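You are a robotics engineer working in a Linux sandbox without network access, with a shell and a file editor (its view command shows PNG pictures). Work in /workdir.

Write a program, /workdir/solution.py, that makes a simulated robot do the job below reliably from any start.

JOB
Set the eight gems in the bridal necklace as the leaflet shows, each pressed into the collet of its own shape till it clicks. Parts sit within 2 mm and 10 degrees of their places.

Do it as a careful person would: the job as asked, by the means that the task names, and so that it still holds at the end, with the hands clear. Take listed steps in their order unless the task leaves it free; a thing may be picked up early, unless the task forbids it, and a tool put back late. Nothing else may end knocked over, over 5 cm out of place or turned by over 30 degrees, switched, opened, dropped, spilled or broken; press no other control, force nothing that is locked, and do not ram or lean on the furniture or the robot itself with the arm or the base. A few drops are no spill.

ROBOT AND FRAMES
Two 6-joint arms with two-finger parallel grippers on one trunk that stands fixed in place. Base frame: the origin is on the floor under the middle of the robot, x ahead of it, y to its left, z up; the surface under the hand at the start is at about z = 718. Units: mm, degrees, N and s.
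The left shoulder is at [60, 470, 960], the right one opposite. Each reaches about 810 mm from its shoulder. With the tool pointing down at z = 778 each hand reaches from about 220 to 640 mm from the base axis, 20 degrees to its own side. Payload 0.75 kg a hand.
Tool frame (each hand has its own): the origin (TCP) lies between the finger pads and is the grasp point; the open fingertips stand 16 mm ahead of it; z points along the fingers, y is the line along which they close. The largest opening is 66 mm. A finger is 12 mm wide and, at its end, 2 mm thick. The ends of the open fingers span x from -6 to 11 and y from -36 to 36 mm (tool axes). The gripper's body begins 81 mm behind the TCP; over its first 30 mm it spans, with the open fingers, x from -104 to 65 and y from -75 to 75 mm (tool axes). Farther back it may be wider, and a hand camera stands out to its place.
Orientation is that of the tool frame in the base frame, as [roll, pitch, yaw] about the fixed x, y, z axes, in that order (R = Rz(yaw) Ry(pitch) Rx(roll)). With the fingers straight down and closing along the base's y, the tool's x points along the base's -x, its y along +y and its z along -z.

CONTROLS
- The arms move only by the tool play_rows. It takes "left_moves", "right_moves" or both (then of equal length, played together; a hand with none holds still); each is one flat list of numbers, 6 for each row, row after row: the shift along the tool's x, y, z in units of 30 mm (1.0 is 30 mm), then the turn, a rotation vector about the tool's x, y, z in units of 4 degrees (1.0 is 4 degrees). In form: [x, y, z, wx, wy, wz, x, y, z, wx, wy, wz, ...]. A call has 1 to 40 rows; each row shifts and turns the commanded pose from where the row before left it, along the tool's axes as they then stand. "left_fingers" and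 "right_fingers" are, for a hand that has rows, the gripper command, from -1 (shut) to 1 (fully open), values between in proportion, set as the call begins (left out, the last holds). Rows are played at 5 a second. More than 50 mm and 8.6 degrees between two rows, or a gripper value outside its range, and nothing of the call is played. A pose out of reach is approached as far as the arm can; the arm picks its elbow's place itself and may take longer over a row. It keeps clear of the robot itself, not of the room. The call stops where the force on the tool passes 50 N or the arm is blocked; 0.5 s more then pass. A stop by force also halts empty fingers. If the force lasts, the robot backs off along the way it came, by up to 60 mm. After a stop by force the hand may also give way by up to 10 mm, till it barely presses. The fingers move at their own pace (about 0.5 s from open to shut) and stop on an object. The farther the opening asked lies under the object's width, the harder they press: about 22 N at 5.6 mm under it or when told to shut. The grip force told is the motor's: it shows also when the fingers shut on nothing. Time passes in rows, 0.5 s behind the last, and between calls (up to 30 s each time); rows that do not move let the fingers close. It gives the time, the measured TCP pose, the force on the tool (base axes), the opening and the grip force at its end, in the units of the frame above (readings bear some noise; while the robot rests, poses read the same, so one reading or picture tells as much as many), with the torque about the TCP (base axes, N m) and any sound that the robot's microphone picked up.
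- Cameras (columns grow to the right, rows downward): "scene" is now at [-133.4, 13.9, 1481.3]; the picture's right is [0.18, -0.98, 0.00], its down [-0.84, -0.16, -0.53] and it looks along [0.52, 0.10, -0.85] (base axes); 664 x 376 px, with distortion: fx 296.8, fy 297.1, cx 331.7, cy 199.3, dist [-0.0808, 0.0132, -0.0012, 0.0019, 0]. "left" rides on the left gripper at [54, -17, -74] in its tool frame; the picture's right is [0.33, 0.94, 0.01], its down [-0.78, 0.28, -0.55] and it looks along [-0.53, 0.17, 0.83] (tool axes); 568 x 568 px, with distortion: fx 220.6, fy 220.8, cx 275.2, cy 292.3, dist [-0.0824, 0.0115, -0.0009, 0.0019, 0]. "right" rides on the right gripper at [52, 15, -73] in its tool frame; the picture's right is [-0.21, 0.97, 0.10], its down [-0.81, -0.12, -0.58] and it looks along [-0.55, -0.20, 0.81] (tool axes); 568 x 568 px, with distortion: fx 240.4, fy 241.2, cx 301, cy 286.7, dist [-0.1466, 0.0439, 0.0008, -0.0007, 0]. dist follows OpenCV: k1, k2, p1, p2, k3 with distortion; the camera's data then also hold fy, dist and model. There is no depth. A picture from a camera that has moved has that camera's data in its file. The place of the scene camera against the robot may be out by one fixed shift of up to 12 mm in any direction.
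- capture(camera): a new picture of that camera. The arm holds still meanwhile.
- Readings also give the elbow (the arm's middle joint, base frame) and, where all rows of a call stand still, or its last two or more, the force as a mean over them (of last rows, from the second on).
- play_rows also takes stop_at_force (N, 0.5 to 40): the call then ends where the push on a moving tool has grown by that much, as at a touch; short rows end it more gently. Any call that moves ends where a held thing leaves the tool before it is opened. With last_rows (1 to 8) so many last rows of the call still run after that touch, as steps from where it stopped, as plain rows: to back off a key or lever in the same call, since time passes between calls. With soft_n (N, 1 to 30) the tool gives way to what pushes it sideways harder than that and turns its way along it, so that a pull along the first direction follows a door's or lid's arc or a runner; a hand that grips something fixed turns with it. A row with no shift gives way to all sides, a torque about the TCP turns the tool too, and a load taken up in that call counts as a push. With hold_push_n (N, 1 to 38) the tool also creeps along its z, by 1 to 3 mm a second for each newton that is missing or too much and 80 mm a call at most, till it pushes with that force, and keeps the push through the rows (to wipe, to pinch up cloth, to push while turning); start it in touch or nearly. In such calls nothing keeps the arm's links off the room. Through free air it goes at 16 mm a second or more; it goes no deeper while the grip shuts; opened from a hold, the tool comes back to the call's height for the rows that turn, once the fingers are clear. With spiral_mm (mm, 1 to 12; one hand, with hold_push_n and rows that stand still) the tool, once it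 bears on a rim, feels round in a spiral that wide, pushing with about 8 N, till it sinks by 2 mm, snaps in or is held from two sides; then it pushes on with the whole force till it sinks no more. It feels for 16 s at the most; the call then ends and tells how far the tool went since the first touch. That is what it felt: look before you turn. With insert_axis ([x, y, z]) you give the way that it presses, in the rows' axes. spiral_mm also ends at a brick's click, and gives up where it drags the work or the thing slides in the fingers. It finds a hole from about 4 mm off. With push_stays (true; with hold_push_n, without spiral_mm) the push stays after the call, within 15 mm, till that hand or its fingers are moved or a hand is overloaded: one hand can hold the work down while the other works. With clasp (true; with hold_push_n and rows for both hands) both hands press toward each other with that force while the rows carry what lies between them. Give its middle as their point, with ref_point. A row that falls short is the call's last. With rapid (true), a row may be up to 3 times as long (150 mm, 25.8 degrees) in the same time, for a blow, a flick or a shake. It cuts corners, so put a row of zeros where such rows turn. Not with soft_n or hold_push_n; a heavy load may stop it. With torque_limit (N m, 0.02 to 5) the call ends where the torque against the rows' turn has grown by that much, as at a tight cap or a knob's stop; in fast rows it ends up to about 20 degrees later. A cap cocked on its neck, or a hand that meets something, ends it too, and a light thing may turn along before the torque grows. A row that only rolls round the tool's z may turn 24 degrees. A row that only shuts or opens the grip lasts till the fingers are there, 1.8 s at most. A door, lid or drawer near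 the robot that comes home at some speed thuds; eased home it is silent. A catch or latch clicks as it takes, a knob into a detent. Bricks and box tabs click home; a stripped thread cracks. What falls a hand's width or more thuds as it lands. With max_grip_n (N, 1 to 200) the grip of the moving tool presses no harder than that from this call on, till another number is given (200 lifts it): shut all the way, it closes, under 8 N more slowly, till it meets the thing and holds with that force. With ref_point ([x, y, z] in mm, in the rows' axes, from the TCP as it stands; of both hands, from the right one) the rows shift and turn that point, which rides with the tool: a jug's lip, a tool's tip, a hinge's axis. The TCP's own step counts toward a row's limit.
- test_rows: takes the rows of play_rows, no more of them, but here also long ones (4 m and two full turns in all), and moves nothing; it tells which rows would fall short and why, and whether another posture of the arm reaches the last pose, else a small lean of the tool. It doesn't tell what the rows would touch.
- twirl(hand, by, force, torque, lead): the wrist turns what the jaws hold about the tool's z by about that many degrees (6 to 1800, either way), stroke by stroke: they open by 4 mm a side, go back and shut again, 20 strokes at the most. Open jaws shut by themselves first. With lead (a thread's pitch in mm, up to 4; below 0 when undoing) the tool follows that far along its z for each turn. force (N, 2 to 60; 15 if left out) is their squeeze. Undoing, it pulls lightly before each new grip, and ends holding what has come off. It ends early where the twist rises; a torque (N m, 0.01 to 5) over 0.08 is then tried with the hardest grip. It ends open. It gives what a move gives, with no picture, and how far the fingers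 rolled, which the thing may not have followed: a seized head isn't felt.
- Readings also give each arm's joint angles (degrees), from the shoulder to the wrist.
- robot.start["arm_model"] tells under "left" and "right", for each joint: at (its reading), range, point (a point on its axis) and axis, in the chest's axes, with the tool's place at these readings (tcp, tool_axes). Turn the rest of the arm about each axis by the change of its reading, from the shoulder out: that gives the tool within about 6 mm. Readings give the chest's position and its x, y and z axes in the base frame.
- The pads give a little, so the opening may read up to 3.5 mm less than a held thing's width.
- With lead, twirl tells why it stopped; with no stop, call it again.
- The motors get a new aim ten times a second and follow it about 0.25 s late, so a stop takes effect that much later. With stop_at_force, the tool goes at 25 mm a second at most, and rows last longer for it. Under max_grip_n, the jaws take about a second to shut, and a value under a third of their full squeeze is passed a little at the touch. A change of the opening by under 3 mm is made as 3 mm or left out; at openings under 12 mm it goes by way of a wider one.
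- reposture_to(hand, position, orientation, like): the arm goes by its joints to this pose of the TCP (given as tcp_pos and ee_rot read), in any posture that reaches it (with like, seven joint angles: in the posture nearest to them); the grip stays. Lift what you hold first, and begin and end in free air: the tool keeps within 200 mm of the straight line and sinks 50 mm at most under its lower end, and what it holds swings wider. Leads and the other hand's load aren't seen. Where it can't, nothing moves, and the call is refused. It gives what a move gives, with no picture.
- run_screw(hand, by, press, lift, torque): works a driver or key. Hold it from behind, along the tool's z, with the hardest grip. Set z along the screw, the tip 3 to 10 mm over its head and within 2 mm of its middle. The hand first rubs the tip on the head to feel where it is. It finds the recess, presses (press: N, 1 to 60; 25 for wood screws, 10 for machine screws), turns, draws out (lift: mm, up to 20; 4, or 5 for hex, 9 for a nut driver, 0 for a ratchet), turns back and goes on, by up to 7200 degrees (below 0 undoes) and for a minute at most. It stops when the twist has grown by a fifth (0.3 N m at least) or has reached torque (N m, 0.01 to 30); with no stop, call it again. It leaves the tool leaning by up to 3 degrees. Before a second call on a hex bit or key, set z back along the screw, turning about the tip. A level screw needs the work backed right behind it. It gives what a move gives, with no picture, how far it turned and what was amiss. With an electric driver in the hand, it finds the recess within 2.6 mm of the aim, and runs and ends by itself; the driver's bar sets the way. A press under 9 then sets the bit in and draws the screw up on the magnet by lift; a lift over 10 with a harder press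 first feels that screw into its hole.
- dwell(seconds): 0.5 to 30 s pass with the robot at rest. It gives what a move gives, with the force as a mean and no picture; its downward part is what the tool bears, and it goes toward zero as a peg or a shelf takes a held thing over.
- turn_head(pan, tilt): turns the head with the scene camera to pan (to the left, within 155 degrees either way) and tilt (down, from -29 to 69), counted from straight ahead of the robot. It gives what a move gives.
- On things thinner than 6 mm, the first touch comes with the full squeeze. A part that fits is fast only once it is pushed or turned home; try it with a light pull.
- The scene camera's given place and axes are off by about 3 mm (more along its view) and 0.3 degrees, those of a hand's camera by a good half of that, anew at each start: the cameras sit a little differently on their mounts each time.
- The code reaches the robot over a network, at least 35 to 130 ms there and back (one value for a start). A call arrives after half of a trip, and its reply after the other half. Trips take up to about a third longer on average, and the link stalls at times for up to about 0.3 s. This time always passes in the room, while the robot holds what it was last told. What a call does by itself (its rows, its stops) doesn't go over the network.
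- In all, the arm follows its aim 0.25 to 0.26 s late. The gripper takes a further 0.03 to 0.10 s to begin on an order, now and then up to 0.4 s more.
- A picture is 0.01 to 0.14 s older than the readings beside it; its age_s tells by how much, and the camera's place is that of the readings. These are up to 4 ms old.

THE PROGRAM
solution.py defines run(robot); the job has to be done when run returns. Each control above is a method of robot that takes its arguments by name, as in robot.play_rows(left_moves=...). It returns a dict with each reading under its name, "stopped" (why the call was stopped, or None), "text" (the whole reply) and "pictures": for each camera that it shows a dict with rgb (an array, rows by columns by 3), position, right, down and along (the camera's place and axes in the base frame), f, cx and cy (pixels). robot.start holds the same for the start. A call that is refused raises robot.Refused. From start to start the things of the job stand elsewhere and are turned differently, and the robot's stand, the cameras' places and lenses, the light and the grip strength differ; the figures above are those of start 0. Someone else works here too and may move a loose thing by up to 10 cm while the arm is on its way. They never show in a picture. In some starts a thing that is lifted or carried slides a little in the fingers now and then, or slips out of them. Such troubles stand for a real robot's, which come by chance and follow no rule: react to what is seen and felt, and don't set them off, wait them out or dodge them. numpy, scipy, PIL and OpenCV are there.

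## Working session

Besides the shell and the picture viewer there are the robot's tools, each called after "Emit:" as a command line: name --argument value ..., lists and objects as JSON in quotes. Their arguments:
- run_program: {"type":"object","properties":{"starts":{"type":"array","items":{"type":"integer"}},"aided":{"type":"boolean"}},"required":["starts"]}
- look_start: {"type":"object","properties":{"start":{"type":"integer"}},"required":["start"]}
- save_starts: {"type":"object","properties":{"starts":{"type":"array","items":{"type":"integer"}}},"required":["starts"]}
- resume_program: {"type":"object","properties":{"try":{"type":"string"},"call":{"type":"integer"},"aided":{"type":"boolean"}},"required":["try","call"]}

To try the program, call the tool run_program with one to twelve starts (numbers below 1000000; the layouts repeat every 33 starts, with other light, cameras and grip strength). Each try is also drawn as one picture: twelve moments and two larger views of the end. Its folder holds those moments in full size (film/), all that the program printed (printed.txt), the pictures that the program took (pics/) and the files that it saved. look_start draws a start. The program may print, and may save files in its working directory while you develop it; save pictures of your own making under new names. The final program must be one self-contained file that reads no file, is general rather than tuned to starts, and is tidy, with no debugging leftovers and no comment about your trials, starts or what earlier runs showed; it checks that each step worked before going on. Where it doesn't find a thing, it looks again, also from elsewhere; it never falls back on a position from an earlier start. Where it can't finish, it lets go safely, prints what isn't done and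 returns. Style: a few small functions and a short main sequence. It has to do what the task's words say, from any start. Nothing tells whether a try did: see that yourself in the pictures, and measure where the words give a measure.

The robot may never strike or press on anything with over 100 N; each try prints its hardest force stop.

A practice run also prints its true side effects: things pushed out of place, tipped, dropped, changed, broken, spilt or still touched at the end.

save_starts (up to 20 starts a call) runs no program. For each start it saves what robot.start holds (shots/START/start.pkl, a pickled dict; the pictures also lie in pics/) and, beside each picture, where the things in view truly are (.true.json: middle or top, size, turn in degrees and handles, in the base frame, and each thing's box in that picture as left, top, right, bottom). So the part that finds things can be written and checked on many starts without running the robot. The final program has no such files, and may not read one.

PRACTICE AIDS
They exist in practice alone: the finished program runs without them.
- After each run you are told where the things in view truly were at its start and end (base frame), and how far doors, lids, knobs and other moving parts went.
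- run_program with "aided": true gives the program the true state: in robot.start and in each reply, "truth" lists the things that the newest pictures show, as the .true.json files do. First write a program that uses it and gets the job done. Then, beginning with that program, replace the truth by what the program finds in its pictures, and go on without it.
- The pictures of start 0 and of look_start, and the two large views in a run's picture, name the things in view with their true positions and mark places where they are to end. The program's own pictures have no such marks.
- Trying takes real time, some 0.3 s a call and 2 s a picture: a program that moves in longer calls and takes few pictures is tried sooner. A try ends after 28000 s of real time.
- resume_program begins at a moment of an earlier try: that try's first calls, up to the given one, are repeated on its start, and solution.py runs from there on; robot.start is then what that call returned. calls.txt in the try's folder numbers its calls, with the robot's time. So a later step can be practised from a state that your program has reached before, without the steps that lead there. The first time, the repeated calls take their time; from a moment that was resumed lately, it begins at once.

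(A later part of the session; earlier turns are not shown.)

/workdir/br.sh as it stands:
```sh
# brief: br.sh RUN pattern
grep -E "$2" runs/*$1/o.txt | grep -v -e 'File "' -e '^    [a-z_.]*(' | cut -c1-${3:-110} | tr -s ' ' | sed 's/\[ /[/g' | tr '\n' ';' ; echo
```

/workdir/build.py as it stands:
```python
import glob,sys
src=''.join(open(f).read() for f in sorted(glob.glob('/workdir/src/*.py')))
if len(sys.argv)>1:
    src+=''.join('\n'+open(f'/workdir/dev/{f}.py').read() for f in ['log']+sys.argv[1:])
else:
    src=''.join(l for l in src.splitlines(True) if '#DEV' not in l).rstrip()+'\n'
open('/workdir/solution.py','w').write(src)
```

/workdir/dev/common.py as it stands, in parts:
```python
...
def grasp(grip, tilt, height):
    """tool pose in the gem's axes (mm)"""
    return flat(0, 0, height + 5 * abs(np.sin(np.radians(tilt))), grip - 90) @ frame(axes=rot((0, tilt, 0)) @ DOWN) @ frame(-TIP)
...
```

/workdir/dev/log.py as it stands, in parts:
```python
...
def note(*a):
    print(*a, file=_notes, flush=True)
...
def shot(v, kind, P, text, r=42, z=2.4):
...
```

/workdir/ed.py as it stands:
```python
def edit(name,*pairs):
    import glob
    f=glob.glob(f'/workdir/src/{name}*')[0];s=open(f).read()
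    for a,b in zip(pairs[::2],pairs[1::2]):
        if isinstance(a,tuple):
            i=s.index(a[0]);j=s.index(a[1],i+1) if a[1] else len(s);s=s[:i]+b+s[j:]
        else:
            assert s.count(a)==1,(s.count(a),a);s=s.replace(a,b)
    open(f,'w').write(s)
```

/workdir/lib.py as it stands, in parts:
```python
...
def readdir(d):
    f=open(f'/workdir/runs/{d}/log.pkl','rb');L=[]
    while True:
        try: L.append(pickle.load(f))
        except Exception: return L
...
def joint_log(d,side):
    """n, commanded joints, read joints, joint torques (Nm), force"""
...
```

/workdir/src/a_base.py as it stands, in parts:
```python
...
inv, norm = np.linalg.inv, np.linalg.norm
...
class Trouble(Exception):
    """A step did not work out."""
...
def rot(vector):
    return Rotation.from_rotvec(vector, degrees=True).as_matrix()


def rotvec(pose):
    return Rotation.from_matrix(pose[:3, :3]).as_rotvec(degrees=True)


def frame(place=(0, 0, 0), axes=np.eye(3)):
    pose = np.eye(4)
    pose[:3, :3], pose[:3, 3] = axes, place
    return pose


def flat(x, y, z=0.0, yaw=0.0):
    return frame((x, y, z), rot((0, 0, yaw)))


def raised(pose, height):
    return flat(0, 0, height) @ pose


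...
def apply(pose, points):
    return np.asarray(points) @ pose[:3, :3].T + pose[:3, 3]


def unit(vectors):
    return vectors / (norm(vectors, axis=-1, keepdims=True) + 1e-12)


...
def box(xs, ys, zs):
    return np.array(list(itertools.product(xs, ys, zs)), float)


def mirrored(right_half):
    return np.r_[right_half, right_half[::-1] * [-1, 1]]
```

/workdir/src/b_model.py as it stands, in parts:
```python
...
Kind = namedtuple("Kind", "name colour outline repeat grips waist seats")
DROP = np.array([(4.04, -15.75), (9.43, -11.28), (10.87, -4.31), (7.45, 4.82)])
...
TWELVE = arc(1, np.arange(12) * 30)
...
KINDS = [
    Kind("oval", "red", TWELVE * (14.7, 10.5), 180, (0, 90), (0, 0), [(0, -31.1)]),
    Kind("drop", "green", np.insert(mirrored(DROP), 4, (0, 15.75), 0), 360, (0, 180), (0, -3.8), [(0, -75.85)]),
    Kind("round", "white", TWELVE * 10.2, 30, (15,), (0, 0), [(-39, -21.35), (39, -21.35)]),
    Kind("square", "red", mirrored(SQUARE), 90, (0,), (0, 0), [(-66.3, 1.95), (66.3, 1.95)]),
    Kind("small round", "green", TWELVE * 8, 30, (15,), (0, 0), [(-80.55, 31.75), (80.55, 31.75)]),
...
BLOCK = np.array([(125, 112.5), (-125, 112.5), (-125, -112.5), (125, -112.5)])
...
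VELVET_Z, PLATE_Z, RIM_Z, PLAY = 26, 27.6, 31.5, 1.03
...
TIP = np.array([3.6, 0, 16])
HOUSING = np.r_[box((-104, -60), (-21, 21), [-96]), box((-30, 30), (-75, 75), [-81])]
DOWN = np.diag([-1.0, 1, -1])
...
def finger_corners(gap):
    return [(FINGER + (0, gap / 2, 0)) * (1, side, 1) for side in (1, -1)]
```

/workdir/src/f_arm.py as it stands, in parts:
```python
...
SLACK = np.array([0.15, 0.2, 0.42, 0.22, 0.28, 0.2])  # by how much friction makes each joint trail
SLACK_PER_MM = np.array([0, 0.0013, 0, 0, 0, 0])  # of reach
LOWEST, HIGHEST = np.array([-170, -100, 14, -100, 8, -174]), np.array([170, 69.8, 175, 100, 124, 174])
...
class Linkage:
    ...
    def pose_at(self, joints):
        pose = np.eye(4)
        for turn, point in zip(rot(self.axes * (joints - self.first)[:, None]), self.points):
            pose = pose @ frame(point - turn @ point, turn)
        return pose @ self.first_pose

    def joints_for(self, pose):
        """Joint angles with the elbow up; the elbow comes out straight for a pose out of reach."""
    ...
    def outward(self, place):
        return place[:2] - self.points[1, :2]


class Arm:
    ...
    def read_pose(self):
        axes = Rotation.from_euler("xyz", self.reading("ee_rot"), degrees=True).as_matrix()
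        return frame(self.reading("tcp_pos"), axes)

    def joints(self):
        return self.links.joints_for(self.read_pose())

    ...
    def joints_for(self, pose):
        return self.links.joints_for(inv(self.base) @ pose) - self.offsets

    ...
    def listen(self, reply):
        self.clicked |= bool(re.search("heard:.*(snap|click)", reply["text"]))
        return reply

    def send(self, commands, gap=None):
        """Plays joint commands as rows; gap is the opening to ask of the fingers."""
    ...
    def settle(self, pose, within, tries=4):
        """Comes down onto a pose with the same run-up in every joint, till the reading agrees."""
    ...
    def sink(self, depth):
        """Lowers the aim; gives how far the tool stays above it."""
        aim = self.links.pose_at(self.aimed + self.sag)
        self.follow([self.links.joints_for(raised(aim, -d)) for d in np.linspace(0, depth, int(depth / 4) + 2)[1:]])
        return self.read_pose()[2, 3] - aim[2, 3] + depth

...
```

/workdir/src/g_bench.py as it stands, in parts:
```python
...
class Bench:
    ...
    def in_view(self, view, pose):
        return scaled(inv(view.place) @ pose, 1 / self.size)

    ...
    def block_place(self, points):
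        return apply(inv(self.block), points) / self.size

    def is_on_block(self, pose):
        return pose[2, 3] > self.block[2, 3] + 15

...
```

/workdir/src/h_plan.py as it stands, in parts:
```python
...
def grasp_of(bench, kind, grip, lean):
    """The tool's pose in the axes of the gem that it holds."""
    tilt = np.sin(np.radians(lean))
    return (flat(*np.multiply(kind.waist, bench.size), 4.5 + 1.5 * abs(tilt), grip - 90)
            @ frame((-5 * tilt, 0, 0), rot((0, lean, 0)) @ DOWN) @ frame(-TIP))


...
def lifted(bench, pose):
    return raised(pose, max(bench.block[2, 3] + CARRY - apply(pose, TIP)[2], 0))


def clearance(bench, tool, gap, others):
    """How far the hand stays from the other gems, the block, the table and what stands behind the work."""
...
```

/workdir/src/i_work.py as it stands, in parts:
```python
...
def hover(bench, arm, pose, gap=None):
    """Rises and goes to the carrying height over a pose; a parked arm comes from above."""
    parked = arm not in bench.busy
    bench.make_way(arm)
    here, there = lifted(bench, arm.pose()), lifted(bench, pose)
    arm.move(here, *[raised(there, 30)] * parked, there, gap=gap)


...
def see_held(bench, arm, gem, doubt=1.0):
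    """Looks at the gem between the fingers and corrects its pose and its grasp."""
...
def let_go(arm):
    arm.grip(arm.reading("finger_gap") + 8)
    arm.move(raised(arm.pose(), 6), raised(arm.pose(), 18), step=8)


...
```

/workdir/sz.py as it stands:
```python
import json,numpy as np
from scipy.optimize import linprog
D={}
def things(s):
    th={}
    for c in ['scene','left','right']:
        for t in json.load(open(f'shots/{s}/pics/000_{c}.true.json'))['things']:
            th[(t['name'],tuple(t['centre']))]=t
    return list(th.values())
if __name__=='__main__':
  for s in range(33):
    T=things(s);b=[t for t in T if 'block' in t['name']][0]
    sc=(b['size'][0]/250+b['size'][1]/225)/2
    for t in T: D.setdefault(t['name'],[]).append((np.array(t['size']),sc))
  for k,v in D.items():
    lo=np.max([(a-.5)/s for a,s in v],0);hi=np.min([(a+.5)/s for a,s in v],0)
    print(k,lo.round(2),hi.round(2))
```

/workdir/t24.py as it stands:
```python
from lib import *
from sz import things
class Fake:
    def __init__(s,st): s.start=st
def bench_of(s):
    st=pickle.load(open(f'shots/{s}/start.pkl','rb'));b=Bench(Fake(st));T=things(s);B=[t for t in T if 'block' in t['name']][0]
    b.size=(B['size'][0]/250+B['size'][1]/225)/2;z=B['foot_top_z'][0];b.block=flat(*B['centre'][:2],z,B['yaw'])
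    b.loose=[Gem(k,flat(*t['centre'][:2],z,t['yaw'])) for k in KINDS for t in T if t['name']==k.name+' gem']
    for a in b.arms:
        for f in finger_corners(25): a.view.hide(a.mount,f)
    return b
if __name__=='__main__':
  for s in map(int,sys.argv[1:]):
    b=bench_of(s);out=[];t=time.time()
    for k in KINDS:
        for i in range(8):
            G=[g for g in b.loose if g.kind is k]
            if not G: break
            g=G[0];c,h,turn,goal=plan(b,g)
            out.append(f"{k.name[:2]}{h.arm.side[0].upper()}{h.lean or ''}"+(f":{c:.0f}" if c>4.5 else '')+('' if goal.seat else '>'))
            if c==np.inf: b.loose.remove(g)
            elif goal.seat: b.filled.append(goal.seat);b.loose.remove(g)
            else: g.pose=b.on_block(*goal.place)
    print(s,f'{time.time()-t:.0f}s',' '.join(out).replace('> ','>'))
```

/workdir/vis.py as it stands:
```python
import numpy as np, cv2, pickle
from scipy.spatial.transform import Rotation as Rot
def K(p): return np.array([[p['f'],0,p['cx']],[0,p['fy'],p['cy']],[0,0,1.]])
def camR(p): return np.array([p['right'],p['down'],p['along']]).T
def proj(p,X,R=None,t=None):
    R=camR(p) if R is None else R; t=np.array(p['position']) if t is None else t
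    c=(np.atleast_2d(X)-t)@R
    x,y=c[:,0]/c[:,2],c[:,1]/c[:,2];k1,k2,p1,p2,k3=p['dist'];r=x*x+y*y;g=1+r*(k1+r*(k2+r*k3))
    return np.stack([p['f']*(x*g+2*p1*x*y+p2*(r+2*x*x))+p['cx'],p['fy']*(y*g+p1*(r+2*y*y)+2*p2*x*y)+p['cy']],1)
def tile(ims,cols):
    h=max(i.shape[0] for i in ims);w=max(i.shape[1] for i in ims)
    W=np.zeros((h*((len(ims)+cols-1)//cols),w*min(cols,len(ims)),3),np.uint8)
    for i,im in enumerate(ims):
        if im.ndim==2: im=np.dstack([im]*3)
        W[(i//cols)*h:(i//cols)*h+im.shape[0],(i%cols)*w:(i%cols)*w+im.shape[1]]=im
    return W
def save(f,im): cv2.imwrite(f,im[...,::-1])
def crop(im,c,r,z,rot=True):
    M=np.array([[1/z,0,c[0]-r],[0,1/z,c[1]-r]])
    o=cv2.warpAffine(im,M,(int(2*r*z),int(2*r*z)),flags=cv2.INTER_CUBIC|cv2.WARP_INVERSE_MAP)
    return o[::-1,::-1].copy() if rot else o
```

```bash
cd /workdir && export OMP_NUM_THREADS=1 && cat > t27.py <<'E'
from t24 import *
b=bench_of(4);a=b.arms[0];k=KINDS[2]
for r in (660,690,711,730):
  for lean in (-46,-40,-28,20,28,34,40,46):
    P=flat(60+r*np.cos(.64),470-r*np.sin(.64),b.block[2,3],-36.7);G=grasp_of(b,k,15,lean)
    T=max([P@flat(0,0,0,t-15)@G for t in range(0,360,90)],key=lambda T:a.joints_for(T)[2]-norm(a.links.outward(apply(T,(0,0,-100))))/1000)
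    print(r,lean,a.joints_for(T).round(),a.joints_for(lifted(b,T)).round()[:3],round(clearance(b,T,30,[])))
print(pickle.load(open('shots/4/start.pkl','rb'))['arm_model']['left']['range'])
E
python t27.py
```

```text
660 -46 [37. 56. 74.  1.  3. -1.] [37. 50. 76.] -27
660 -40 [37. 57. 69.  0. 14. -0.] [37. 51. 70.] -16
660 -28 [37. 62. 53.  0. 37. -0.] [37. 56. 54.] -4
660 20 [ 37.  67.  41.   0.  52. 180.] [37. 62. 42.] 0
660 28 [ 37.  61.  56.   0.  35. 180.] [37. 55. 57.] -2
660 34 [ 37.  58.  64.   0.  23. 180.] [37. 52. 66.] -4
660 40 [ 37.  57.  71.   0.  12. 180.] [37. 50. 72.] -18
660 46 [ 37.  56.  76.   1.   2. 179.] [37. 49. 78.] -34
690 -46 [37. 62. 62.  0. 10. -0.] [37. 55. 65.] -27
690 -40 [37. 63. 56.  0. 21. -0.] [37. 57. 57.] -16
690 -28 [37. 72. 32.  0. 48. -0.] [37. 66. 34.] 6
690 20 [ 37.  82.  11.   0.  67. 180.] [37. 77. 11.] 13
690 28 [ 37.  70.  38.   0.  44. 180.] [37. 64. 39.] 10
690 34 [ 37.  65.  50.   0.  31. 180.] [37. 59. 51.] -2
690 40 [ 37.  63.  58.   0.  19. 180.] [37. 56. 60.] -18
690 46 [ 37.  62.  64.   0.   8. 180.] [37. 55. 67.] -34
711 -46 [37. 66. 52.  0. 15. -0.] [37. 60. 55.] -27
711 -40 [37. 69. 44.  0. 27. -0.] [37. 63. 46.] -16
711 -28 [37. 82. 11.  0. 58. -0.] [37. 78. 11.] 6
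711 20 [ 37.  82.  11.   0.  67. 180.] [37. 77. 11.] 14
711 28 [ 37.  83.  11.   0.  58. 180.] [37. 78. 11.] 14
711 34 [ 37.  72.  35.   0.  38. 180.] [37. 66. 38.] -2
711 40 [ 37.  68.  47.   0.  25. 180.] [37. 62. 49.] -18
711 46 [ 37.  66.  55.   0.  13. 180.] [37. 59. 57.] -34
730 -46 [37. 72. 41.  0. 22. -0.] [37. 65. 44.] -27
730 -40 [37. 77. 26.  0. 36. -0.] [37. 70. 30.] -16
730 -28 [37. 82. 11.  0. 58. -0.] [37. 78. 11.] 6
730 20 [ 37.  81.  11.   0.  67. 180.] [37. 77. 11.] 14
730 28 [ 37.  83.  11.   0.  58. 180.] [37. 78. 11.] 14
730 34 [ 37.  84.  11.   0.  51. 180.] [37. 79. 11.] -2
730 40 [ 37.  75.  32.   0.  33. 180.] [37. 68. 36.] -18
730 46 [ 37.  71.  44.   0.  19. 180.] [37. 64. 47.] -34
[[-175.0, 175.0], [-104.0, 70.0], [0.0, 0.0], [2.0, 178.0], [-175.0, 175.0], [-105.0, 126.0], [-175.0, 175.0]]
```

```bash
cd /workdir && export OMP_NUM_THREADS=1 && cat > t28.py <<'E'
from lib import *
for d in ('016_start99','016_start121','016_start116'):
  for side in ('left','right'):
    J=joint_log(d,side);E=np.array([q-c for i,c,q,t,f in J if abs(f[2])<9])
    print(d,side,len(J),np.percentile(E,2,0),np.percentile(E,98,0),abs(E).max(0))
E
python t28.py; ./br.sh 016_start99 'SET|TROUBLE|plan|size'; ./br.sh 016_start121 'SET|TROUBLE|plan|size|down'
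```

```text
016_start99 left 11 [-0.16 -0.55 -0.52 -0.55 -0.9  -0.33] [0.42 1.06 0.46 0.34 0.43 0.42] [0.44 1.13 0.53 0.59 0.92 0.42]
016_start99 right 9 [-0.16 -0.87 -0.61 -0.08 -1.03 -0.38] [0.43 1.35 1.09 0.33 0.64 0.39] [0.44 1.43 1.23 0.33 1.09 0.42]
016_start121 left 106 [ -0.7  -10.7   -0.9   -0.19   0.    -6.54] [0.14 1.   3.67 5.18 9.25 0.05] [ 0.74 11.29 12.39  5.2  17.78  6.71]
016_start121 right 78 [-0.34 -0.5  -1.35 -0.81 -0.52 -0.43] [0.46 1.64 0.47 0.62 1.02 0.83] [0.57 2.01 1.49 1.22 1.37 0.94]
016_start116 left 71 [-0.29 -0.71 -1.35 -0.76 -0.86 -0.4 ] [0.49 1.9  0.71 0.6  1.13 0.54] [ 8.23  5.82 11.95  9.09  2.25 45.18]
016_start116 right 50 [-0.29 -0.64 -0.72 -0.46 -0.75 -1.2 ] [0.27 1.58 0.57 1.16 0.94 0.36] [0.4  1.87 1.   1.16 1.1  1.4 ]
size left 0.9665309200243359 0.9424913072990158 [-4.8 6.3 16.8];
size right 1.0503194962476055 1.049604405879007 [-0.3 -0.6 14. ]; plan oval 4.2 right 0 28 0 (0, -31.1, 27.6, 0); down 53 [-0.09 0.09 1.74] [0.1 0.1 0.3] [-5.6 -10.8 7.4] False;SET oval 63 100.7; plan drop 2.9 left 0 20 0 (0, -75.85, 27.6, 0); down 89 [0.21 0.49 11.91] [0.2 -0. -0.2] [0.9 -3.3 4.1] False; down 101 [0.44 -0.06 10.23] [0.1 -0.1 0.2] [1. -0.3 2.8] False; down 113 [1.14 0.1 10.58] [0.2 -0.4 -0.1] [1.3 -3.5 3.3] False; down 125 [0.57 0.18 9.59] [-0.1 -0.1 -0.1] [0.5 -0.7 2.5] False; down 135 [-0.56 -0.69 0.62] [-0.2 -0. 1.5] [-2.5 4. 6.7] False;TROUBLE 137 the drop gem does not go into its collet; plan drop 2.1 right 0 10 0 (0, -75.85, 27.6, 0); down 153 [-0.85 -0.94 2.08] [0.3 0.1 -0.5] [-1.4 0.4 8.2] False;SET drop 164 265.3; plan round 1.9 right 15 10 180 (39, -21.35, 27.6, 0); plan round 1.9 right 15 10 0 (39, -21.35, 27.6, 0); down 189 [-0.21 -0.54 1.16] [-0.2 0. -0.5] [-2. -2.5 11.2] False;SET round 197 317.0; plan round 2.7 left 15 20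 0 (-39, -21.35, 27.6, 330); down 223 [0.31 0.52 3.22] [0. 0.1 0.3] [-5.4 10.3 7.7] False; down 234 [0.13 0.39 3.27] [0.2 -0.2 0.5] [-5.4 9.2 7.7] False; down 246 [0.21 0.54 3.22] [0.5 -0.1 0.7] [0.1 0.6 6.7] False; down 257 [-0.41 0.69 6.8 ] [0.4 -0.2 0.2] [-2.4 4.2 10.5] False;
```

```bash
cd /workdir && export OMP_NUM_THREADS=1 && cat > e.py <<'E'
from ed import edit
edit('b_',
'''# repeat: the turn after which the gem looks the same; grips: the directions across
# which the fingers hold it well; waist: where they take it; seats: its collets.''',
'''# repeat: the turn after which the gem looks the same; grips: the directions across which the
# fingers can hold it, each with a cost; waist: the middle of its widest part; seats: its collets.''',
('KINDS = [','GEM_RINGS'),
'''KINDS = [
    Kind("oval", "red", TWELVE * (14.7, 10.5), 180, {0: 0.5, 90: 0}, (0, 0), [(0, -31.1)]),
    Kind("drop", "green", DROP, 360, {0: 0, 90: 2, 180: 0, 270: 2}, (0, -3.8), [(0, -75.85)]),
    Kind("round", "white", TWELVE * 10.2, 30, {15: 0, 0: 1}, (0, 0), [(-39, -21.35), (39, -21.35)]),
    Kind("square", "red", SQUARE, 90, {0: 0, 45: 3}, (0, 0), [(-66.3, 1.95), (66.3, 1.95)]),
    Kind("small round", "green", TWELVE * 8, 30, {15: 0, 0: 1}, (0, 0), [(-80.55, 31.75), (80.55, 31.75)]),
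]
''',
('DROP = np','TWELVE ='),
'''DROP = np.insert(mirrored(np.array([(4.04, -15.75), (9.43, -11.28), (10.87, -4.31), (7.45, 4.82)])), 4, (0, 15.75), 0)
SQUARE = mirrored(np.array([(6.5, -9.5), (9.5, -6.5), (9.5, 6.5), (6.5, 9.5)]))
''',
('HOUSING =','DOWN ='),
'''HOUSING = np.r_[box((-104, -60), (-21, 21), (-96, -125)), box((-30, 37), (-75, 75), (-81, -111))]
CAMERA = box((-13, 13), (-13, 13), (-25, 6))  # round its lens
STAND = np.array([173, 837])  # the hands keep ahead of this x or above this z
''')
edit('h_',
'LEANS = (-40, -34, -28, -21, -14, -7, 0, 10, 20, 28, 34, 40)','LEANS = (-43, -39, -34, -28, -21, -14, -7, 0, 10, 20, 28, 34, 40)',
('    tilt = np.sin','def width_of'),
'''    tilt, turn = np.sin(np.radians(lean)), flat(0, 0, 0, grip - 90)
    waist = bench.size * kind.waist[1] * turn[1, 0]
    return turn @ frame((waist - 5 * tilt, 0, 4.5 + 3 * abs(tilt)), rot((0, lean, 0)) @ DOWN) @ frame(-TIP)


''',
('def clearance','    for gem in others'),
'''def clearance(bench, arm, tool, gap, others):
    """How far the hand stays from the other gems, the block, the table and what stands behind the work."""
    fingers = [np.linspace(finger[:-4], finger[4:], 7).reshape(-1, 3) for finger in finger_corners(gap)]
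    body = arm.body()
    points = apply(tool, np.concatenate([body, *fingers]))
    heights = points[:, 2] - bench.block[2, 3]
    gaps = [heights[:len(body)].min() - (45 if bench.is_on_block(tool @ frame(TIP)) else 8)]
    if not bench.is_on_block(tool @ frame(TIP)):
        outside = (abs(bench.block_place(points)) - (*BLOCK[0], VELVET_Z)).max(1)
        gaps += [outside[:len(body)].min() / 2.5, outside.min()]
''',
'''        cost += 4 * (np.maximum(1 - spare, 0) ** 2).sum() + joints[1] / 300
    room = clearance(bench, tool, gap, others)
''','''        cost += 4 * (np.maximum(1 - spare, 0) ** 2).sum() + joints[1] / 300
    room = min(clearance(bench, arm, tool, gap, others), arm.room_to_stand(tool) / 2 - 4)
''',
'** 2 + gap / 50','** 2 + kind.grips[hold.grip]')
edit('f_',
'''    def is_at(''','''    def body(self):
        return np.r_[HOUSING, CAMERA + inv(self.mount)[:3, 3]]

    def room_to_stand(self, pose):
        """How far the hand stays from the robot's own stand, as the robot reckons it."""
        if pose[0, 3] < 400:
            pose = self.links.pose_at(self.joints_for(pose))
        return (apply(pose, self.body())[:, ::2] - STAND).max(1).min()

    def is_at(''')
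E
python e.py; (python t24.py 0 1 2 3 4 5 6 7 8 9 10 11 12 13 14 15 16 > o1.txt 2>&1 &  python t24.py 17 18 19 20 21 22 23 24 25 26 27 28 29 30 31 32 > o2.txt 2>&1; wait); cat o1.txt o2.txt
```

```text
0 5s ovL drR10 roL roL10 sqR10 sqL28 smR10 smR:5>smL-7
1 7s ovR20:6>ovL10 drL roL roR20:6>roL sqL28 sqL smL
2 10s ovR drL>drR roR10 roR sqL-21 sqL>sqR smR10 smL10
3 8s ovL40:15>ovR drL20:10>drR10 roR roR sqR sqL-21 smR10 smL20
4 7s ovL10 drL:5 roL roL-43:inf sqR20 sqL10 smR20
5 6s ovL20 drL-14:5>drR roR roL10 sqR20 sqR10 smR-7 smL20
6 6s ovR28 roR20 roR34:5 sqR20 sqL smL smL28:8>smR20
7 6s ovL34:5 drR10 roR roR-14 sqL20 sqL10:5>sqR10 smR-7 smL28
8 10s ovR28 drL-28:14>drR28 roR28 roR34:6 sqR20 sqL-28:14 smL40:7
9 10s ovL28 drL>drR roL-14 roL>roR sqR10 sqR-7 smR10 smL10
10 9s ovL28 drL10:5>drR10 roR-7 roR-14 sqL20 sqL-43:inf>smR28 smR10:6>smL20
11 6s ovL28:6>ovR drR roL34 roR10 sqR sqR smR28 smR
12 6s ovL10 drR roL20 roR sqR10 sqR28:5 smL-7 smR
13 9s ovL28 drL10 roR10 roR28 sqR10 sqL28 smR20 smR:10>smL28:6
14 7s ovL20 drL-43:inf>roR20 roR34:10 sqR sqL10 smR-7 smL10
15 9s ovL-14 drR10>drL roL28 roL sqR20 sqL smL smL-21
16 6s ovL10:5>ovR-7 drR10 sqL28 sqR-28:7 smR smL28
17 9s ovL-7 drR10 roL10 roL34 sqR-14 sqL40:11 smR20 smR-7:5>smL
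18 11s ovR28 drL10 roR20 roR28:7>roL10 sqR20 smL-7 smL:9>smR28:5
19 9s ovR10 drL28:7>drR roL28 roR-14 sqL20:5>sqR sqR smR smR-7
20 3s ovR drL roL10 roL-21 sqR smR smR20
21 2s ovL drL roR10 sqR-7 sqL smR20
22 7s ovL28 drL10 roL20 roR10 sqR sqR-7 smR28 smL20
23 6s ovL drL roL roR20 sqR-21:5 sqR>sqL smL20 smL-7
24 6s ovR-7 drR roR20 roL28 sqL28 sqL-14:5>sqR smR10 smR-14
25 7s ovR-14 drL roR-7 roL sqR10 sqR:5>sqL-7 smL smL-14:6>smR10
26 12s ovR-21:5 drL-14 roL28 roL34:5 sqR10 sqL34:6 smR smR-7:14>smL40:10
27 6s ovR-7 drL20 roL20 roR sqL10 sqR smR smL10
28 6s ovL drL roL10 roR10 sqR10 sqL10 smR10 smR:5>smL-7
29 7s ovL drL roL10 roR28 sqR28 sqR10:5>sqL-7 smL-7 smR34:8
30 7s ovR10 drL:8 roL10 roR sqR sqL smR smL10
31 9s ovL28 drR20:8 roL20 roR10 sqL20 sqL>sqR-7 smR smR28
32 11s ovR-7 drL20:8>drR roR roR sqR-7 sqL20:6>sqR-7 smL-7 smL20:7>smR20
```

```bash
cd /workdir && export OMP_NUM_THREADS=1 && cat > t27.py <<'E'
from t24 import *
for s,name,x in ((4,'round',631),(10,'square',661),(14,'drop',596),(3,'oval',630)):
    b=bench_of(s);g=[g for g in b.loose if g.kind.name==name and abs(g.pose[0,3]-x)<2][0];k=g.kind;R=[]
    for a in b.arms:
      for grip in k.grips:
        for lean in (-52,-49,-46,-43,-39,-34,-28,28,34,40,44,48):
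          for t in range(0,360,k.repeat):
            T=g.pose@flat(0,0,0,t)@grasp_of(b,k,grip,lean);q=a.joints_for(T);q2=a.joints_for(lifted(b,T))
            sp=min((np.minimum(j-LOWEST,HIGHEST-j)/(20,12,36,60,30,25)).min() for j in (q,q2))
            c=clearance(b,a,T,30,[o for o in b.loose if o is not g]);c0=clearance(b,a,T,30,[])
            R.append((min(sp*12,c/2),a.side,grip,lean,t,q.round(1),round(c,1),round(c0,1),(apply(T,a.body())[:,2].min()-b.block[2,3]).round()))
    R.sort(key=lambda r:-r[0]);print(s,name,[inv(a.mount)[:3,3].round() for a in b.arms])
    for r in R[:4]: print('  ',*r[1:])
E
python t27.py
```

```text
4 round [array([ 49.,  -8., -68.]), array([ 55.,  13., -73.])]
   left 15 -49 270 [ 30.8  69.1  48.2  51.3  26.2 -66.9] 3.1 3.1 14.0
   left 15 -52 270 [ 30.5  68.6  51.1  62.5  24.2 -78.1] 0.6 0.6 9.0
   left 15 -46 270 [ 31.1  69.9  44.7  41.7  29.2 -57.3] 3.2 3.2 19.0
   left 0 -39 300 [ 35.1  70.   41.1   9.7  30.6 -14.5] 1.7 1.7 30.0
10 square [array([ 45., -14., -69.]), array([ 52.,   8., -74.])]
   right 45 40 90 [ 28.5  69.2  44.5  24.1  30.  144.4] -2.7 -2.7 23.0
   right 45 44 90 [ 28.1  67.7  49.9  34.   23.7 134.4] -3.4 -3.4 12.0
   right 45 -39 270 [ 28.7  71.   39.4  20.7  33.9 -31.8] -4.4 -4.4 34.0
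   right 45 -43 270 [ 28.4  68.7  46.   28.9  26.8 -40.1] -5.0 -5.0 27.0
14 drop [array([ 51.,  -8., -71.]), array([ 49.,  14., -75.])]
   left 0 40 0 [ 31.5  69.   46.8  40.4  38.2 114.7] -0.9 -0.9 23.0
   left 0 44 0 [ 30.8  68.1  50.8  50.   35.  105.2] -2.2 -2.2 12.0
   left 180 -39 0 [ 32.   70.   43.2  36.7  40.4 -60.9] -2.2 -2.2 31.0
   left 0 34 0 [ 32.5  71.6  38.5  28.6  45.4 126.6] -0.5 -0.5 39.0
3 oval [array([ 50., -16., -71.]), array([ 55.,  14., -74.])]
   left 0 -46 0 [ 40.8  67.2  53.1 -56.3  42.   88.5] 8.1 12.1 20.0
   left 0 -43 0 [ 40.2  67.4  51.  -50.1  43.   82.5] 13.2 14.3 25.0
   left 0 40 180 [  39.9   67.5   50.2  -45.4   43.7 -101.5] 10.7 10.7 23.0
   left 0 44 180 [ 40.8  67.1  53.1 -53.5  42.1 -93.6] 4.4 4.4 12.0
```

```bash
cd /workdir && export OMP_NUM_THREADS=1 && cat > e.py <<'E'
from ed import edit
edit('h_',
'LEANS = (-43, -39, -34, -28, -21, -14, -7, 0, 10, 20, 28, 34, 40)','LEANS = (-50, -46, -42, -38, -33, -28, -21, -14, -7, 0, 10, 20, 28, 34, 39, 44)',
'''        outside = (abs(bench.block_place(points)) - (*BLOCK[0], VELVET_Z)).max(1)
''','''        outside = abs(bench.block_place(points)) - (*BLOCK[0], VELVET_Z)
        outside = np.c_[outside, 0.7 * (outside[:, :2] + outside[:, 2:] + 5)].max(1)
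''',
'if spare.min() < 0.08:','if spare.min() < 0.05:',
'if room < -1:','if room < -2:')
edit('f_',
('        poses = [self.links.pose_at(joints) for joints in [self.told','    def follow'),
'''        poses = [self.links.pose_at(joints) for joints in [self.told, *commands]]
        steps = [inv(a) @ b for a, b in zip(poses, poses[1:])]
        call = {f"{self.side}_moves": np.ravel([[s[:3, 3] / 30, rotvec(s) / 4] for s in steps]).tolist()}
        if gap is not None:
            call[f"{self.side}_fingers"] = float(np.clip(gap / 33 - 1, -1, 1))
        try:
            self.reply = self.listen(self.robot.play_rows(**call))
        except self.robot.Refused as refusal:
            self.lose_track(refusal)
        self.told = commands[-1]
        if self.reply["stopped"]:
            self.lose_track(self.reply["stopped"])

    def lose_track(self, why):
        """After a stop, the robot takes its next rows from where the tool stands."""
        self.told = self.aimed = self.joints()
        self.sense = self.sag = np.zeros(6)
        raise Trouble(f"the {self.side} arm stopped: {why}")

''',
'''        self.sag = self.sag + trust * (self.joints() - path[-1])
''','''        self.sag = self.sag + trust * (self.joints() - path[-1])
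        if abs(self.sag).max() > 3.5:
            self.lose_track("it did not get where it was sent")
''')
E
python e.py; python t24.py 3 4 10 14 8 17 26; grep -h -E "stopped|Refused" runs/01[5-7]*/o.txt | cut -c1-200 | sort | uniq -c; python - <<'E'
from lib import *
import glob,os
for d in glob.glob('runs/01[2-7]*'):
    try: L=readdir(os.path.basename(d))
    except: continue
    S={}
    for i,(n,k,r) in enumerate(L):
        if r.get('stopped'): S.setdefault(r['stopped'][:150],[]).append(i)
    if S: print(d,S)
E
```

```text
3 10s ovL34:12>ovR drL20:10>drR10 roR roR sqR sqL-21 smR10 smL20
4 8s ovL10 drL10 roL roL39:17 sqR20 sqL10 smR20
10 11s ovL28 drL10:5>drR10 roR-7 roR-14 sqL20 sqL-50:inf>smR28 smR10:6>smL20
14 8s ovL20 drL-50:inf>roR20 roR34:9 sqR sqL10 smR-7 smL10
8 12s ovR28 drL-28:14>drR28 roR28 roR34:6 sqR20 sqL-28:14 smL39:7
17 11s ovL-7 drR10 roL10 roL34 sqR-14 sqL39:11 smR20 smR-7:5>smL
26 14s ovR-21:5 drL-14 roL28 roL34:5 sqR10 sqL34:6 smR smR-7:13>smL39:10
      1     raise Trouble(f"the {self.side} arm stopped: {self.reply['stopped']}")
      1 <run_path>.Trouble: the left arm stopped: stopped in row 3 (left hand): the force on the tool passed its limit at 50 N (the readings are from after the stop); the commanded pose is now the measured on
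      4 Refused: row 1 steps farther than a row can; nothing moved
      1 Refused: row 3 steps farther than a row can; nothing moved
      1 TROUBLE 179 the left arm stopped: stopped in row 32 (left hand): the arm was blocked (arm near the robot's body); the commanded pose is now the measured one
runs/015_start99 {'stopped in row 3 (left hand): the force on the tool passed its limit at 50 N (the readings are from after the stop); the commanded pose is now the mea': [168]}
runs/016_start116 {"stopped in row 32 (left hand): the arm was blocked (arm near the robot's body); the commanded pose is now the measured one": [179]}
```

```bash
cd /workdir && export OMP_NUM_THREADS=1 && cat > e.py <<'E'
from ed import edit
edit('h_',
('    gaps = [heights[:len','    for gem in others'),
'''    lowest = heights[:len(body)].min()
    if bench.is_on_block(tool @ frame(TIP)):
        gaps = [max(lowest - 45, (lowest - 40) / 4)]
    else:
        outside = abs(bench.block_place(points)) - (*BLOCK[0], VELVET_Z)
        outside = np.c_[outside, 0.7 * (outside[:, :2] + outside[:, 2:] + 5)].max(1)
        gaps = [lowest - 8, outside[:len(body)].min() / 2.5, outside.min()]
''')
edit('f_',
('        try:\n            self.reply','        self.told = commands[-1]'),
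'''        self.reply = self.listen(self.robot.play_rows(**call))
''',
('        commands = []\n','        self.sag = self.sag + trust'),
'''        commands = [self.told]
        for joints in np.array(path) - self.sag:
            self.sense = np.clip(self.sense + (joints - self.aimed) / 0.1, -1, 1)
            self.aimed = joints
            reach = norm(self.links.outward(self.links.pose_at(joints)[:3, 3]))
            command = joints + self.sense * (SLACK + SLACK_PER_MM * reach)
            rows = rows_for(self.links.pose_at(commands[-1]), self.links.pose_at(command), 45, 8)
            commands.extend(np.linspace(commands[-1], command, int(rows) + 2)[1:])
        for first in range(1, len(commands), 40):
            self.send(commands[first:first + 40], gap)
''',
('            pace = max(','                between = self'),
'''            rows = 8 * max(rows_for(a, b, step, 6) for a, b in zip(rough, rough[1:]))
            for share in np.linspace(0, 1, int(rows) + 2)[1:]:
''',
'''class Linkage:''','''def rows_for(a, b, shift, turn):
    """How many rows it takes from one pose to another, at this shift or turn a row."""
    return max(norm(b[:3, 3] - a[:3, 3]) / shift, norm(rotvec(inv(a) @ b)) / turn)


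class Linkage:''')
edit('i_',' @ flat(0, 0, 0, 15 * (kind.repeat == 30 and goal.seat[0] > 0))','')
edit('g_','''        view.free = free
        note("    look"''','''        keep(view, guess, self.in_view(view, self.block))  #DEV
        view.free = free
        note("    look"''')
edit('a_','def shot(*a): pass  #DEV\n','def shot(*a): pass  #DEV\ndef keep(*a): pass  #DEV\n')
E
python e.py; cat >> dev/log.py <<'E'
def keep(v, guess, result):
    with open('looks.pkl', 'ab') as f: pickle.dump((v.n, guess, result, v.has_block, np.packbits(v.free > .5), v.white), f)
E
python t24.py 10 14; sed -n '/^for s,name/,$p' t27.py >/dev/null; python t27.py | sed -n 6,15p
```

```text
10 11s ovL28 drL10:5>drR10 roR-7 roR-14 sqL20 sqL-50:inf>smR28 smR10:6>smL20
14 8s ovL20 drL44:24 roR20 roR34:9 sqR sqL10 smR-7 smL10
10 square [array([ 45., -14., -69.]), array([ 52.,   8., -74.])]
   right 45 40 90 [ 28.5  69.2  44.5  24.1  30.  144.4] -0.9 -0.9 23.0
   right 45 44 90 [ 28.1  67.7  49.9  34.   23.7 134.4] -2.5 -2.5 12.0
   right 45 -39 270 [ 28.7  71.   39.4  20.7  33.9 -31.8] -3.1 -3.1 34.0
   right 45 -43 270 [ 28.4  68.7  46.   28.9  26.8 -40.1] -4.7 -4.7 27.0
14 drop [array([ 51.,  -8., -71.]), array([ 49.,  14., -75.])]
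   left 0 40 0 [ 31.5  69.   46.8  40.4  38.2 114.7] 0.6 0.6 23.0
   left 0 44 0 [ 30.8  68.1  50.8  50.   35.  105.2] -0.7 -0.7 12.0
   left 180 -39 0 [ 32.   70.   43.2  36.7  40.4 -60.9] -0.8 -0.8 31.0
   left 180 -43 0 [ 31.3  68.7  48.   45.7  36.5 -69.9] -2.4 -2.4 25.0
```

```bash
cd /workdir && export OMP_NUM_THREADS=1 && cat > e.py <<'E'
from ed import edit
edit('h_','28, 34, 39, 44)','28, 34, 38, 41, 44)','if room < -2:','if room < -3:')
E
python e.py; cat > dev/exp6.py <<'E'
_seat = seat_gem; _done = set()
def seat_gem(bench, arm, gem, place):
    if gem.kind.name not in _done:
        _done.add(gem.kind.name)
        depth, arm.clicked = (RIM_Z - PLATE_Z) * bench.size, False
        hover(bench, arm, place @ gem.grasp)
        see_held(bench, arm, gem); arm.settle(raised(place @ gem.grasp, depth + 6), 1.5); see_held(bench, arm, gem)
        G = gem.grasp.copy(); y = unit(G[:2, 1]); x = np.array([y[1], -y[0]])
        for ox, oy in [(0, 5), (0, 3), (0, -3), (0, 2), (0, -2), (2, 0), (-2, 0)]:
            o = ox * x + oy * y
            arm.settle(raised(place @ flat(*o) @ gem.grasp, depth + 2), 0.5)
            lag = arm.sink(depth + 3.5)
            see_held(bench, arm, gem)
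            d = inv(place) @ gem.pose
            note("PROBE", gem.kind.name[:2], ox, oy, 'xy', round(d[:2, 3] @ x, 1), round(d[:2, 3] @ y, 1), 'z', round(d[2, 3], 1), round(arm.read_pose()[2, 3] % 100, 1), 'lag', round(lag, 1), int(arm.clicked))
            if arm.clicked: let_go(arm); return
    _seat(bench, arm, gem, place)
E
python build.py exp6
```

```text
(no output)
```

Emit:
run_program --starts '[99,104,116,121]' --aided true

```text
start 99: the program ran to its end; ended at 58 s after 34 calls; force stops 0; side effects: necklace block is still touched; picture: runs/018_start99/film.png
truly, at the start (base frame, mm): oval gem middle [507.0, 188.0, 724.0], turned 64.0 degrees; drop gem middle [441.0, -264.0, 724.0], turned 7.0 degrees; round gem middle [440.0, 281.0, 724.0], turned -122.0 degrees; round gem middle [580.0, 188.0, 724.0], turned 172.0 degrees; square gem middle [513.0, -144.0, 724.0], turned -154.0 degrees; square gem middle [590.0, 116.0, 724.0], turned 71.0 degrees; small round gem middle [381.0, -196.0, 724.0], turned -145.0 degrees; small round gem middle [264.0, -181.0, 724.0], turned -171.0 degrees; necklace setting block middle [427.0, 39.0, 733.0], turned -93.0 degrees; leaflet middle [773.0, -60.0, 860.0], turned -101.0 degrees; scrap tray middle [494.0, 484.0, 733.0], turned -43.0 degrees
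truly, at the end (base frame, mm): oval gem middle [507.0, 188.0, 724.0], turned 64.0 degrees; drop gem middle [441.0, -264.0, 724.0], turned 7.0 degrees; round gem middle [440.0, 281.0, 724.0], turned -122.0 degrees; square gem middle [513.0, -144.0, 724.0], turned -154.0 degrees; square gem middle [590.0, 116.0, 724.0], turned 71.0 degrees; small round gem middle [381.0, -196.0, 724.0], turned -145.0 degrees; small round gem middle [264.0, -181.0, 724.0], turned -171.0 degrees; necklace setting block middle [427.0, 39.0, 733.0], turned -93.0 degrees; scrap tray middle [494.0, 484.0, 733.0], turned -43.0 degrees; leaflet middle [773.0, -60.0, 860.0], turned -101.0 degrees
EXC Trouble('could not measure the necklace')

start 104: the program ran to its end; ended at 1160 s after 727 calls; force stops 0; side effects: none; picture: runs/018_start104/film.png
truly, at the start (base frame, mm): oval gem middle [340.0, 236.0, 732.0], turned 173.0 degrees; drop gem middle [526.0, 90.0, 732.0], turned -141.0 degrees; round gem middle [470.0, -229.0, 732.0], turned 82.0 degrees; round gem middle [478.0, 117.0, 732.0], turned -78.0 degrees; square gem middle [552.0, -70.0, 732.0], turned -26.0 degrees; square gem middle [383.0, -254.0, 732.0], turned -107.0 degrees; small round gem middle [322.0, -276.0, 732.0], turned 95.0 degrees; small round gem middle [254.0, 30.0, 732.0], turned 26.0 degrees; necklace setting block middle [394.0, -62.0, 741.0], turned -87.0 degrees; leaflet middle [727.0, -80.0, 865.0], turned -90.0 degrees
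truly, at the end (base frame, mm): oval gem middle [383.0, -55.0, 758.0], turned -84.0 degrees; drop gem middle [341.0, -58.0, 758.0], turned -85.0 degrees; round gem middle [395.0, -91.0, 758.0], turned -85.0 degrees; round gem middle [389.0, -17.0, 758.0], turned -114.0 degrees; square gem middle [409.0, 10.0, 758.0], turned -85.0 degrees; square gem middle [420.0, -115.0, 758.0], turned -85.0 degrees; small round gem middle [449.0, -126.0, 758.0], turned -24.0 degrees; small round gem middle [254.0, 30.0, 732.0], turned 26.0 degrees; knurled dome nut middle [300.0, 658.0, 791.0], turned -94.0 degrees; minute hand middle [320.0, 657.0, 781.0], turned -94.0 degrees; hour hand middle [312.0, 658.0, 772.0], turned -94.0 degrees; scrap tray middle [474.0, 441.0, 739.0], turned -56.0 degrees; knurled ring nut middle [300.0, 658.0, 763.0], turned -94.0 degrees; stained dial middle [300.0, 658.0, 764.0], turned -94.0 degrees; onyx clock case middle [294.0, 659.0, 758.0], turned -94.0 degrees; necklace setting block middle [412.0, -52.0, 741.0], turned -85.0 degrees
set 7

start 116: the program ran to its end; ended at 2972 s after 1785 calls; force stops 0; side effects: none; picture: runs/018_start116/film.png
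truly, at the start (base frame, mm): oval gem middle [320.0, 179.0, 719.0], turned -119.0 degrees; drop gem middle [436.0, -329.0, 719.0], turned 4.0 degrees; round gem middle [306.0, 270.0, 719.0], turned 159.0 degrees; round gem middle [197.0, 163.0, 719.0], turned -126.0 degrees; square gem middle [399.0, -296.0, 719.0], turned -97.0 degrees; square gem middle [189.0, 292.0, 719.0], turned 152.0 degrees; small round gem middle [594.0, -132.0, 719.0], turned 119.0 degrees; small round gem middle [491.0, -211.0, 719.0], turned -152.0 degrees; necklace setting block middle [423.0, 25.0, 729.0], turned -57.0 degrees; leaflet middle [755.0, 131.0, 836.0], turned -56.0 degrees; scrap tray middle [243.0, 492.0, 728.0], turned -100.0 degrees
truly, at the end (base frame, mm): oval gem middle [388.0, 24.0, 747.0], turned -55.0 degrees; drop gem middle [352.0, 0.0, 747.0], turned -57.0 degrees; round gem middle [376.0, 61.0, 747.0], turned 122.0 degrees; square gem middle [450.0, -13.0, 747.0], turned 34.0 degrees; small round gem middle [594.0, -132.0, 719.0], turned 119.0 degrees; small round gem middle [482.0, -8.0, 748.0], turned -114.0 degrees; scrap tray middle [243.0, 492.0, 728.0], turned -100.0 degrees
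set 4

start 121: the program ran to its end; ended at 897 s after 560 calls; force stops 0; side effects: none; picture: runs/018_start121/film.png
truly, at the start (base frame, mm): oval gem middle [358.0, 110.0, 728.0], turned -14.0 degrees; drop gem middle [459.0, 136.0, 728.0], turned -80.0 degrees; round gem middle [428.0, 80.0, 728.0], turned 173.0 degrees; round gem middle [307.0, -372.0, 728.0], turned 97.0 degrees; square gem middle [414.0, -289.0, 728.0], turned -121.0 degrees; square gem middle [458.0, -279.0, 728.0], turned -42.0 degrees; small round gem middle [481.0, 86.0, 728.0], turned 89.0 degrees; necklace setting block middle [394.0, -94.0, 738.0], turned -104.0 degrees; leaflet middle [718.0, -277.0, 863.0], turned -105.0 degrees
truly, at the end (base frame, mm): oval gem middle [369.0, -98.0, 758.0], turned 76.0 degrees; drop gem middle [323.0, -86.0, 758.0], turned -104.0 degrees; round gem middle [389.0, -60.0, 758.0], turned 133.0 degrees; round gem middle [369.0, -140.0, 758.0], turned -103.0 degrees; square gem middle [420.0, -38.0, 758.0], turned 165.0 degrees; square gem middle [386.0, -174.0, 758.0], turned 165.0 degrees; small round gem middle [413.0, -197.0, 758.0], turned 48.0 degrees; small round gem middle [454.0, -31.0, 758.0], turned -15.0 degrees; necklace setting block middle [401.0, -106.0, 738.0], turned -104.0 degrees; scrap tray middle [546.0, 364.0, 735.0], turned -144.0 degrees
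set 8
```

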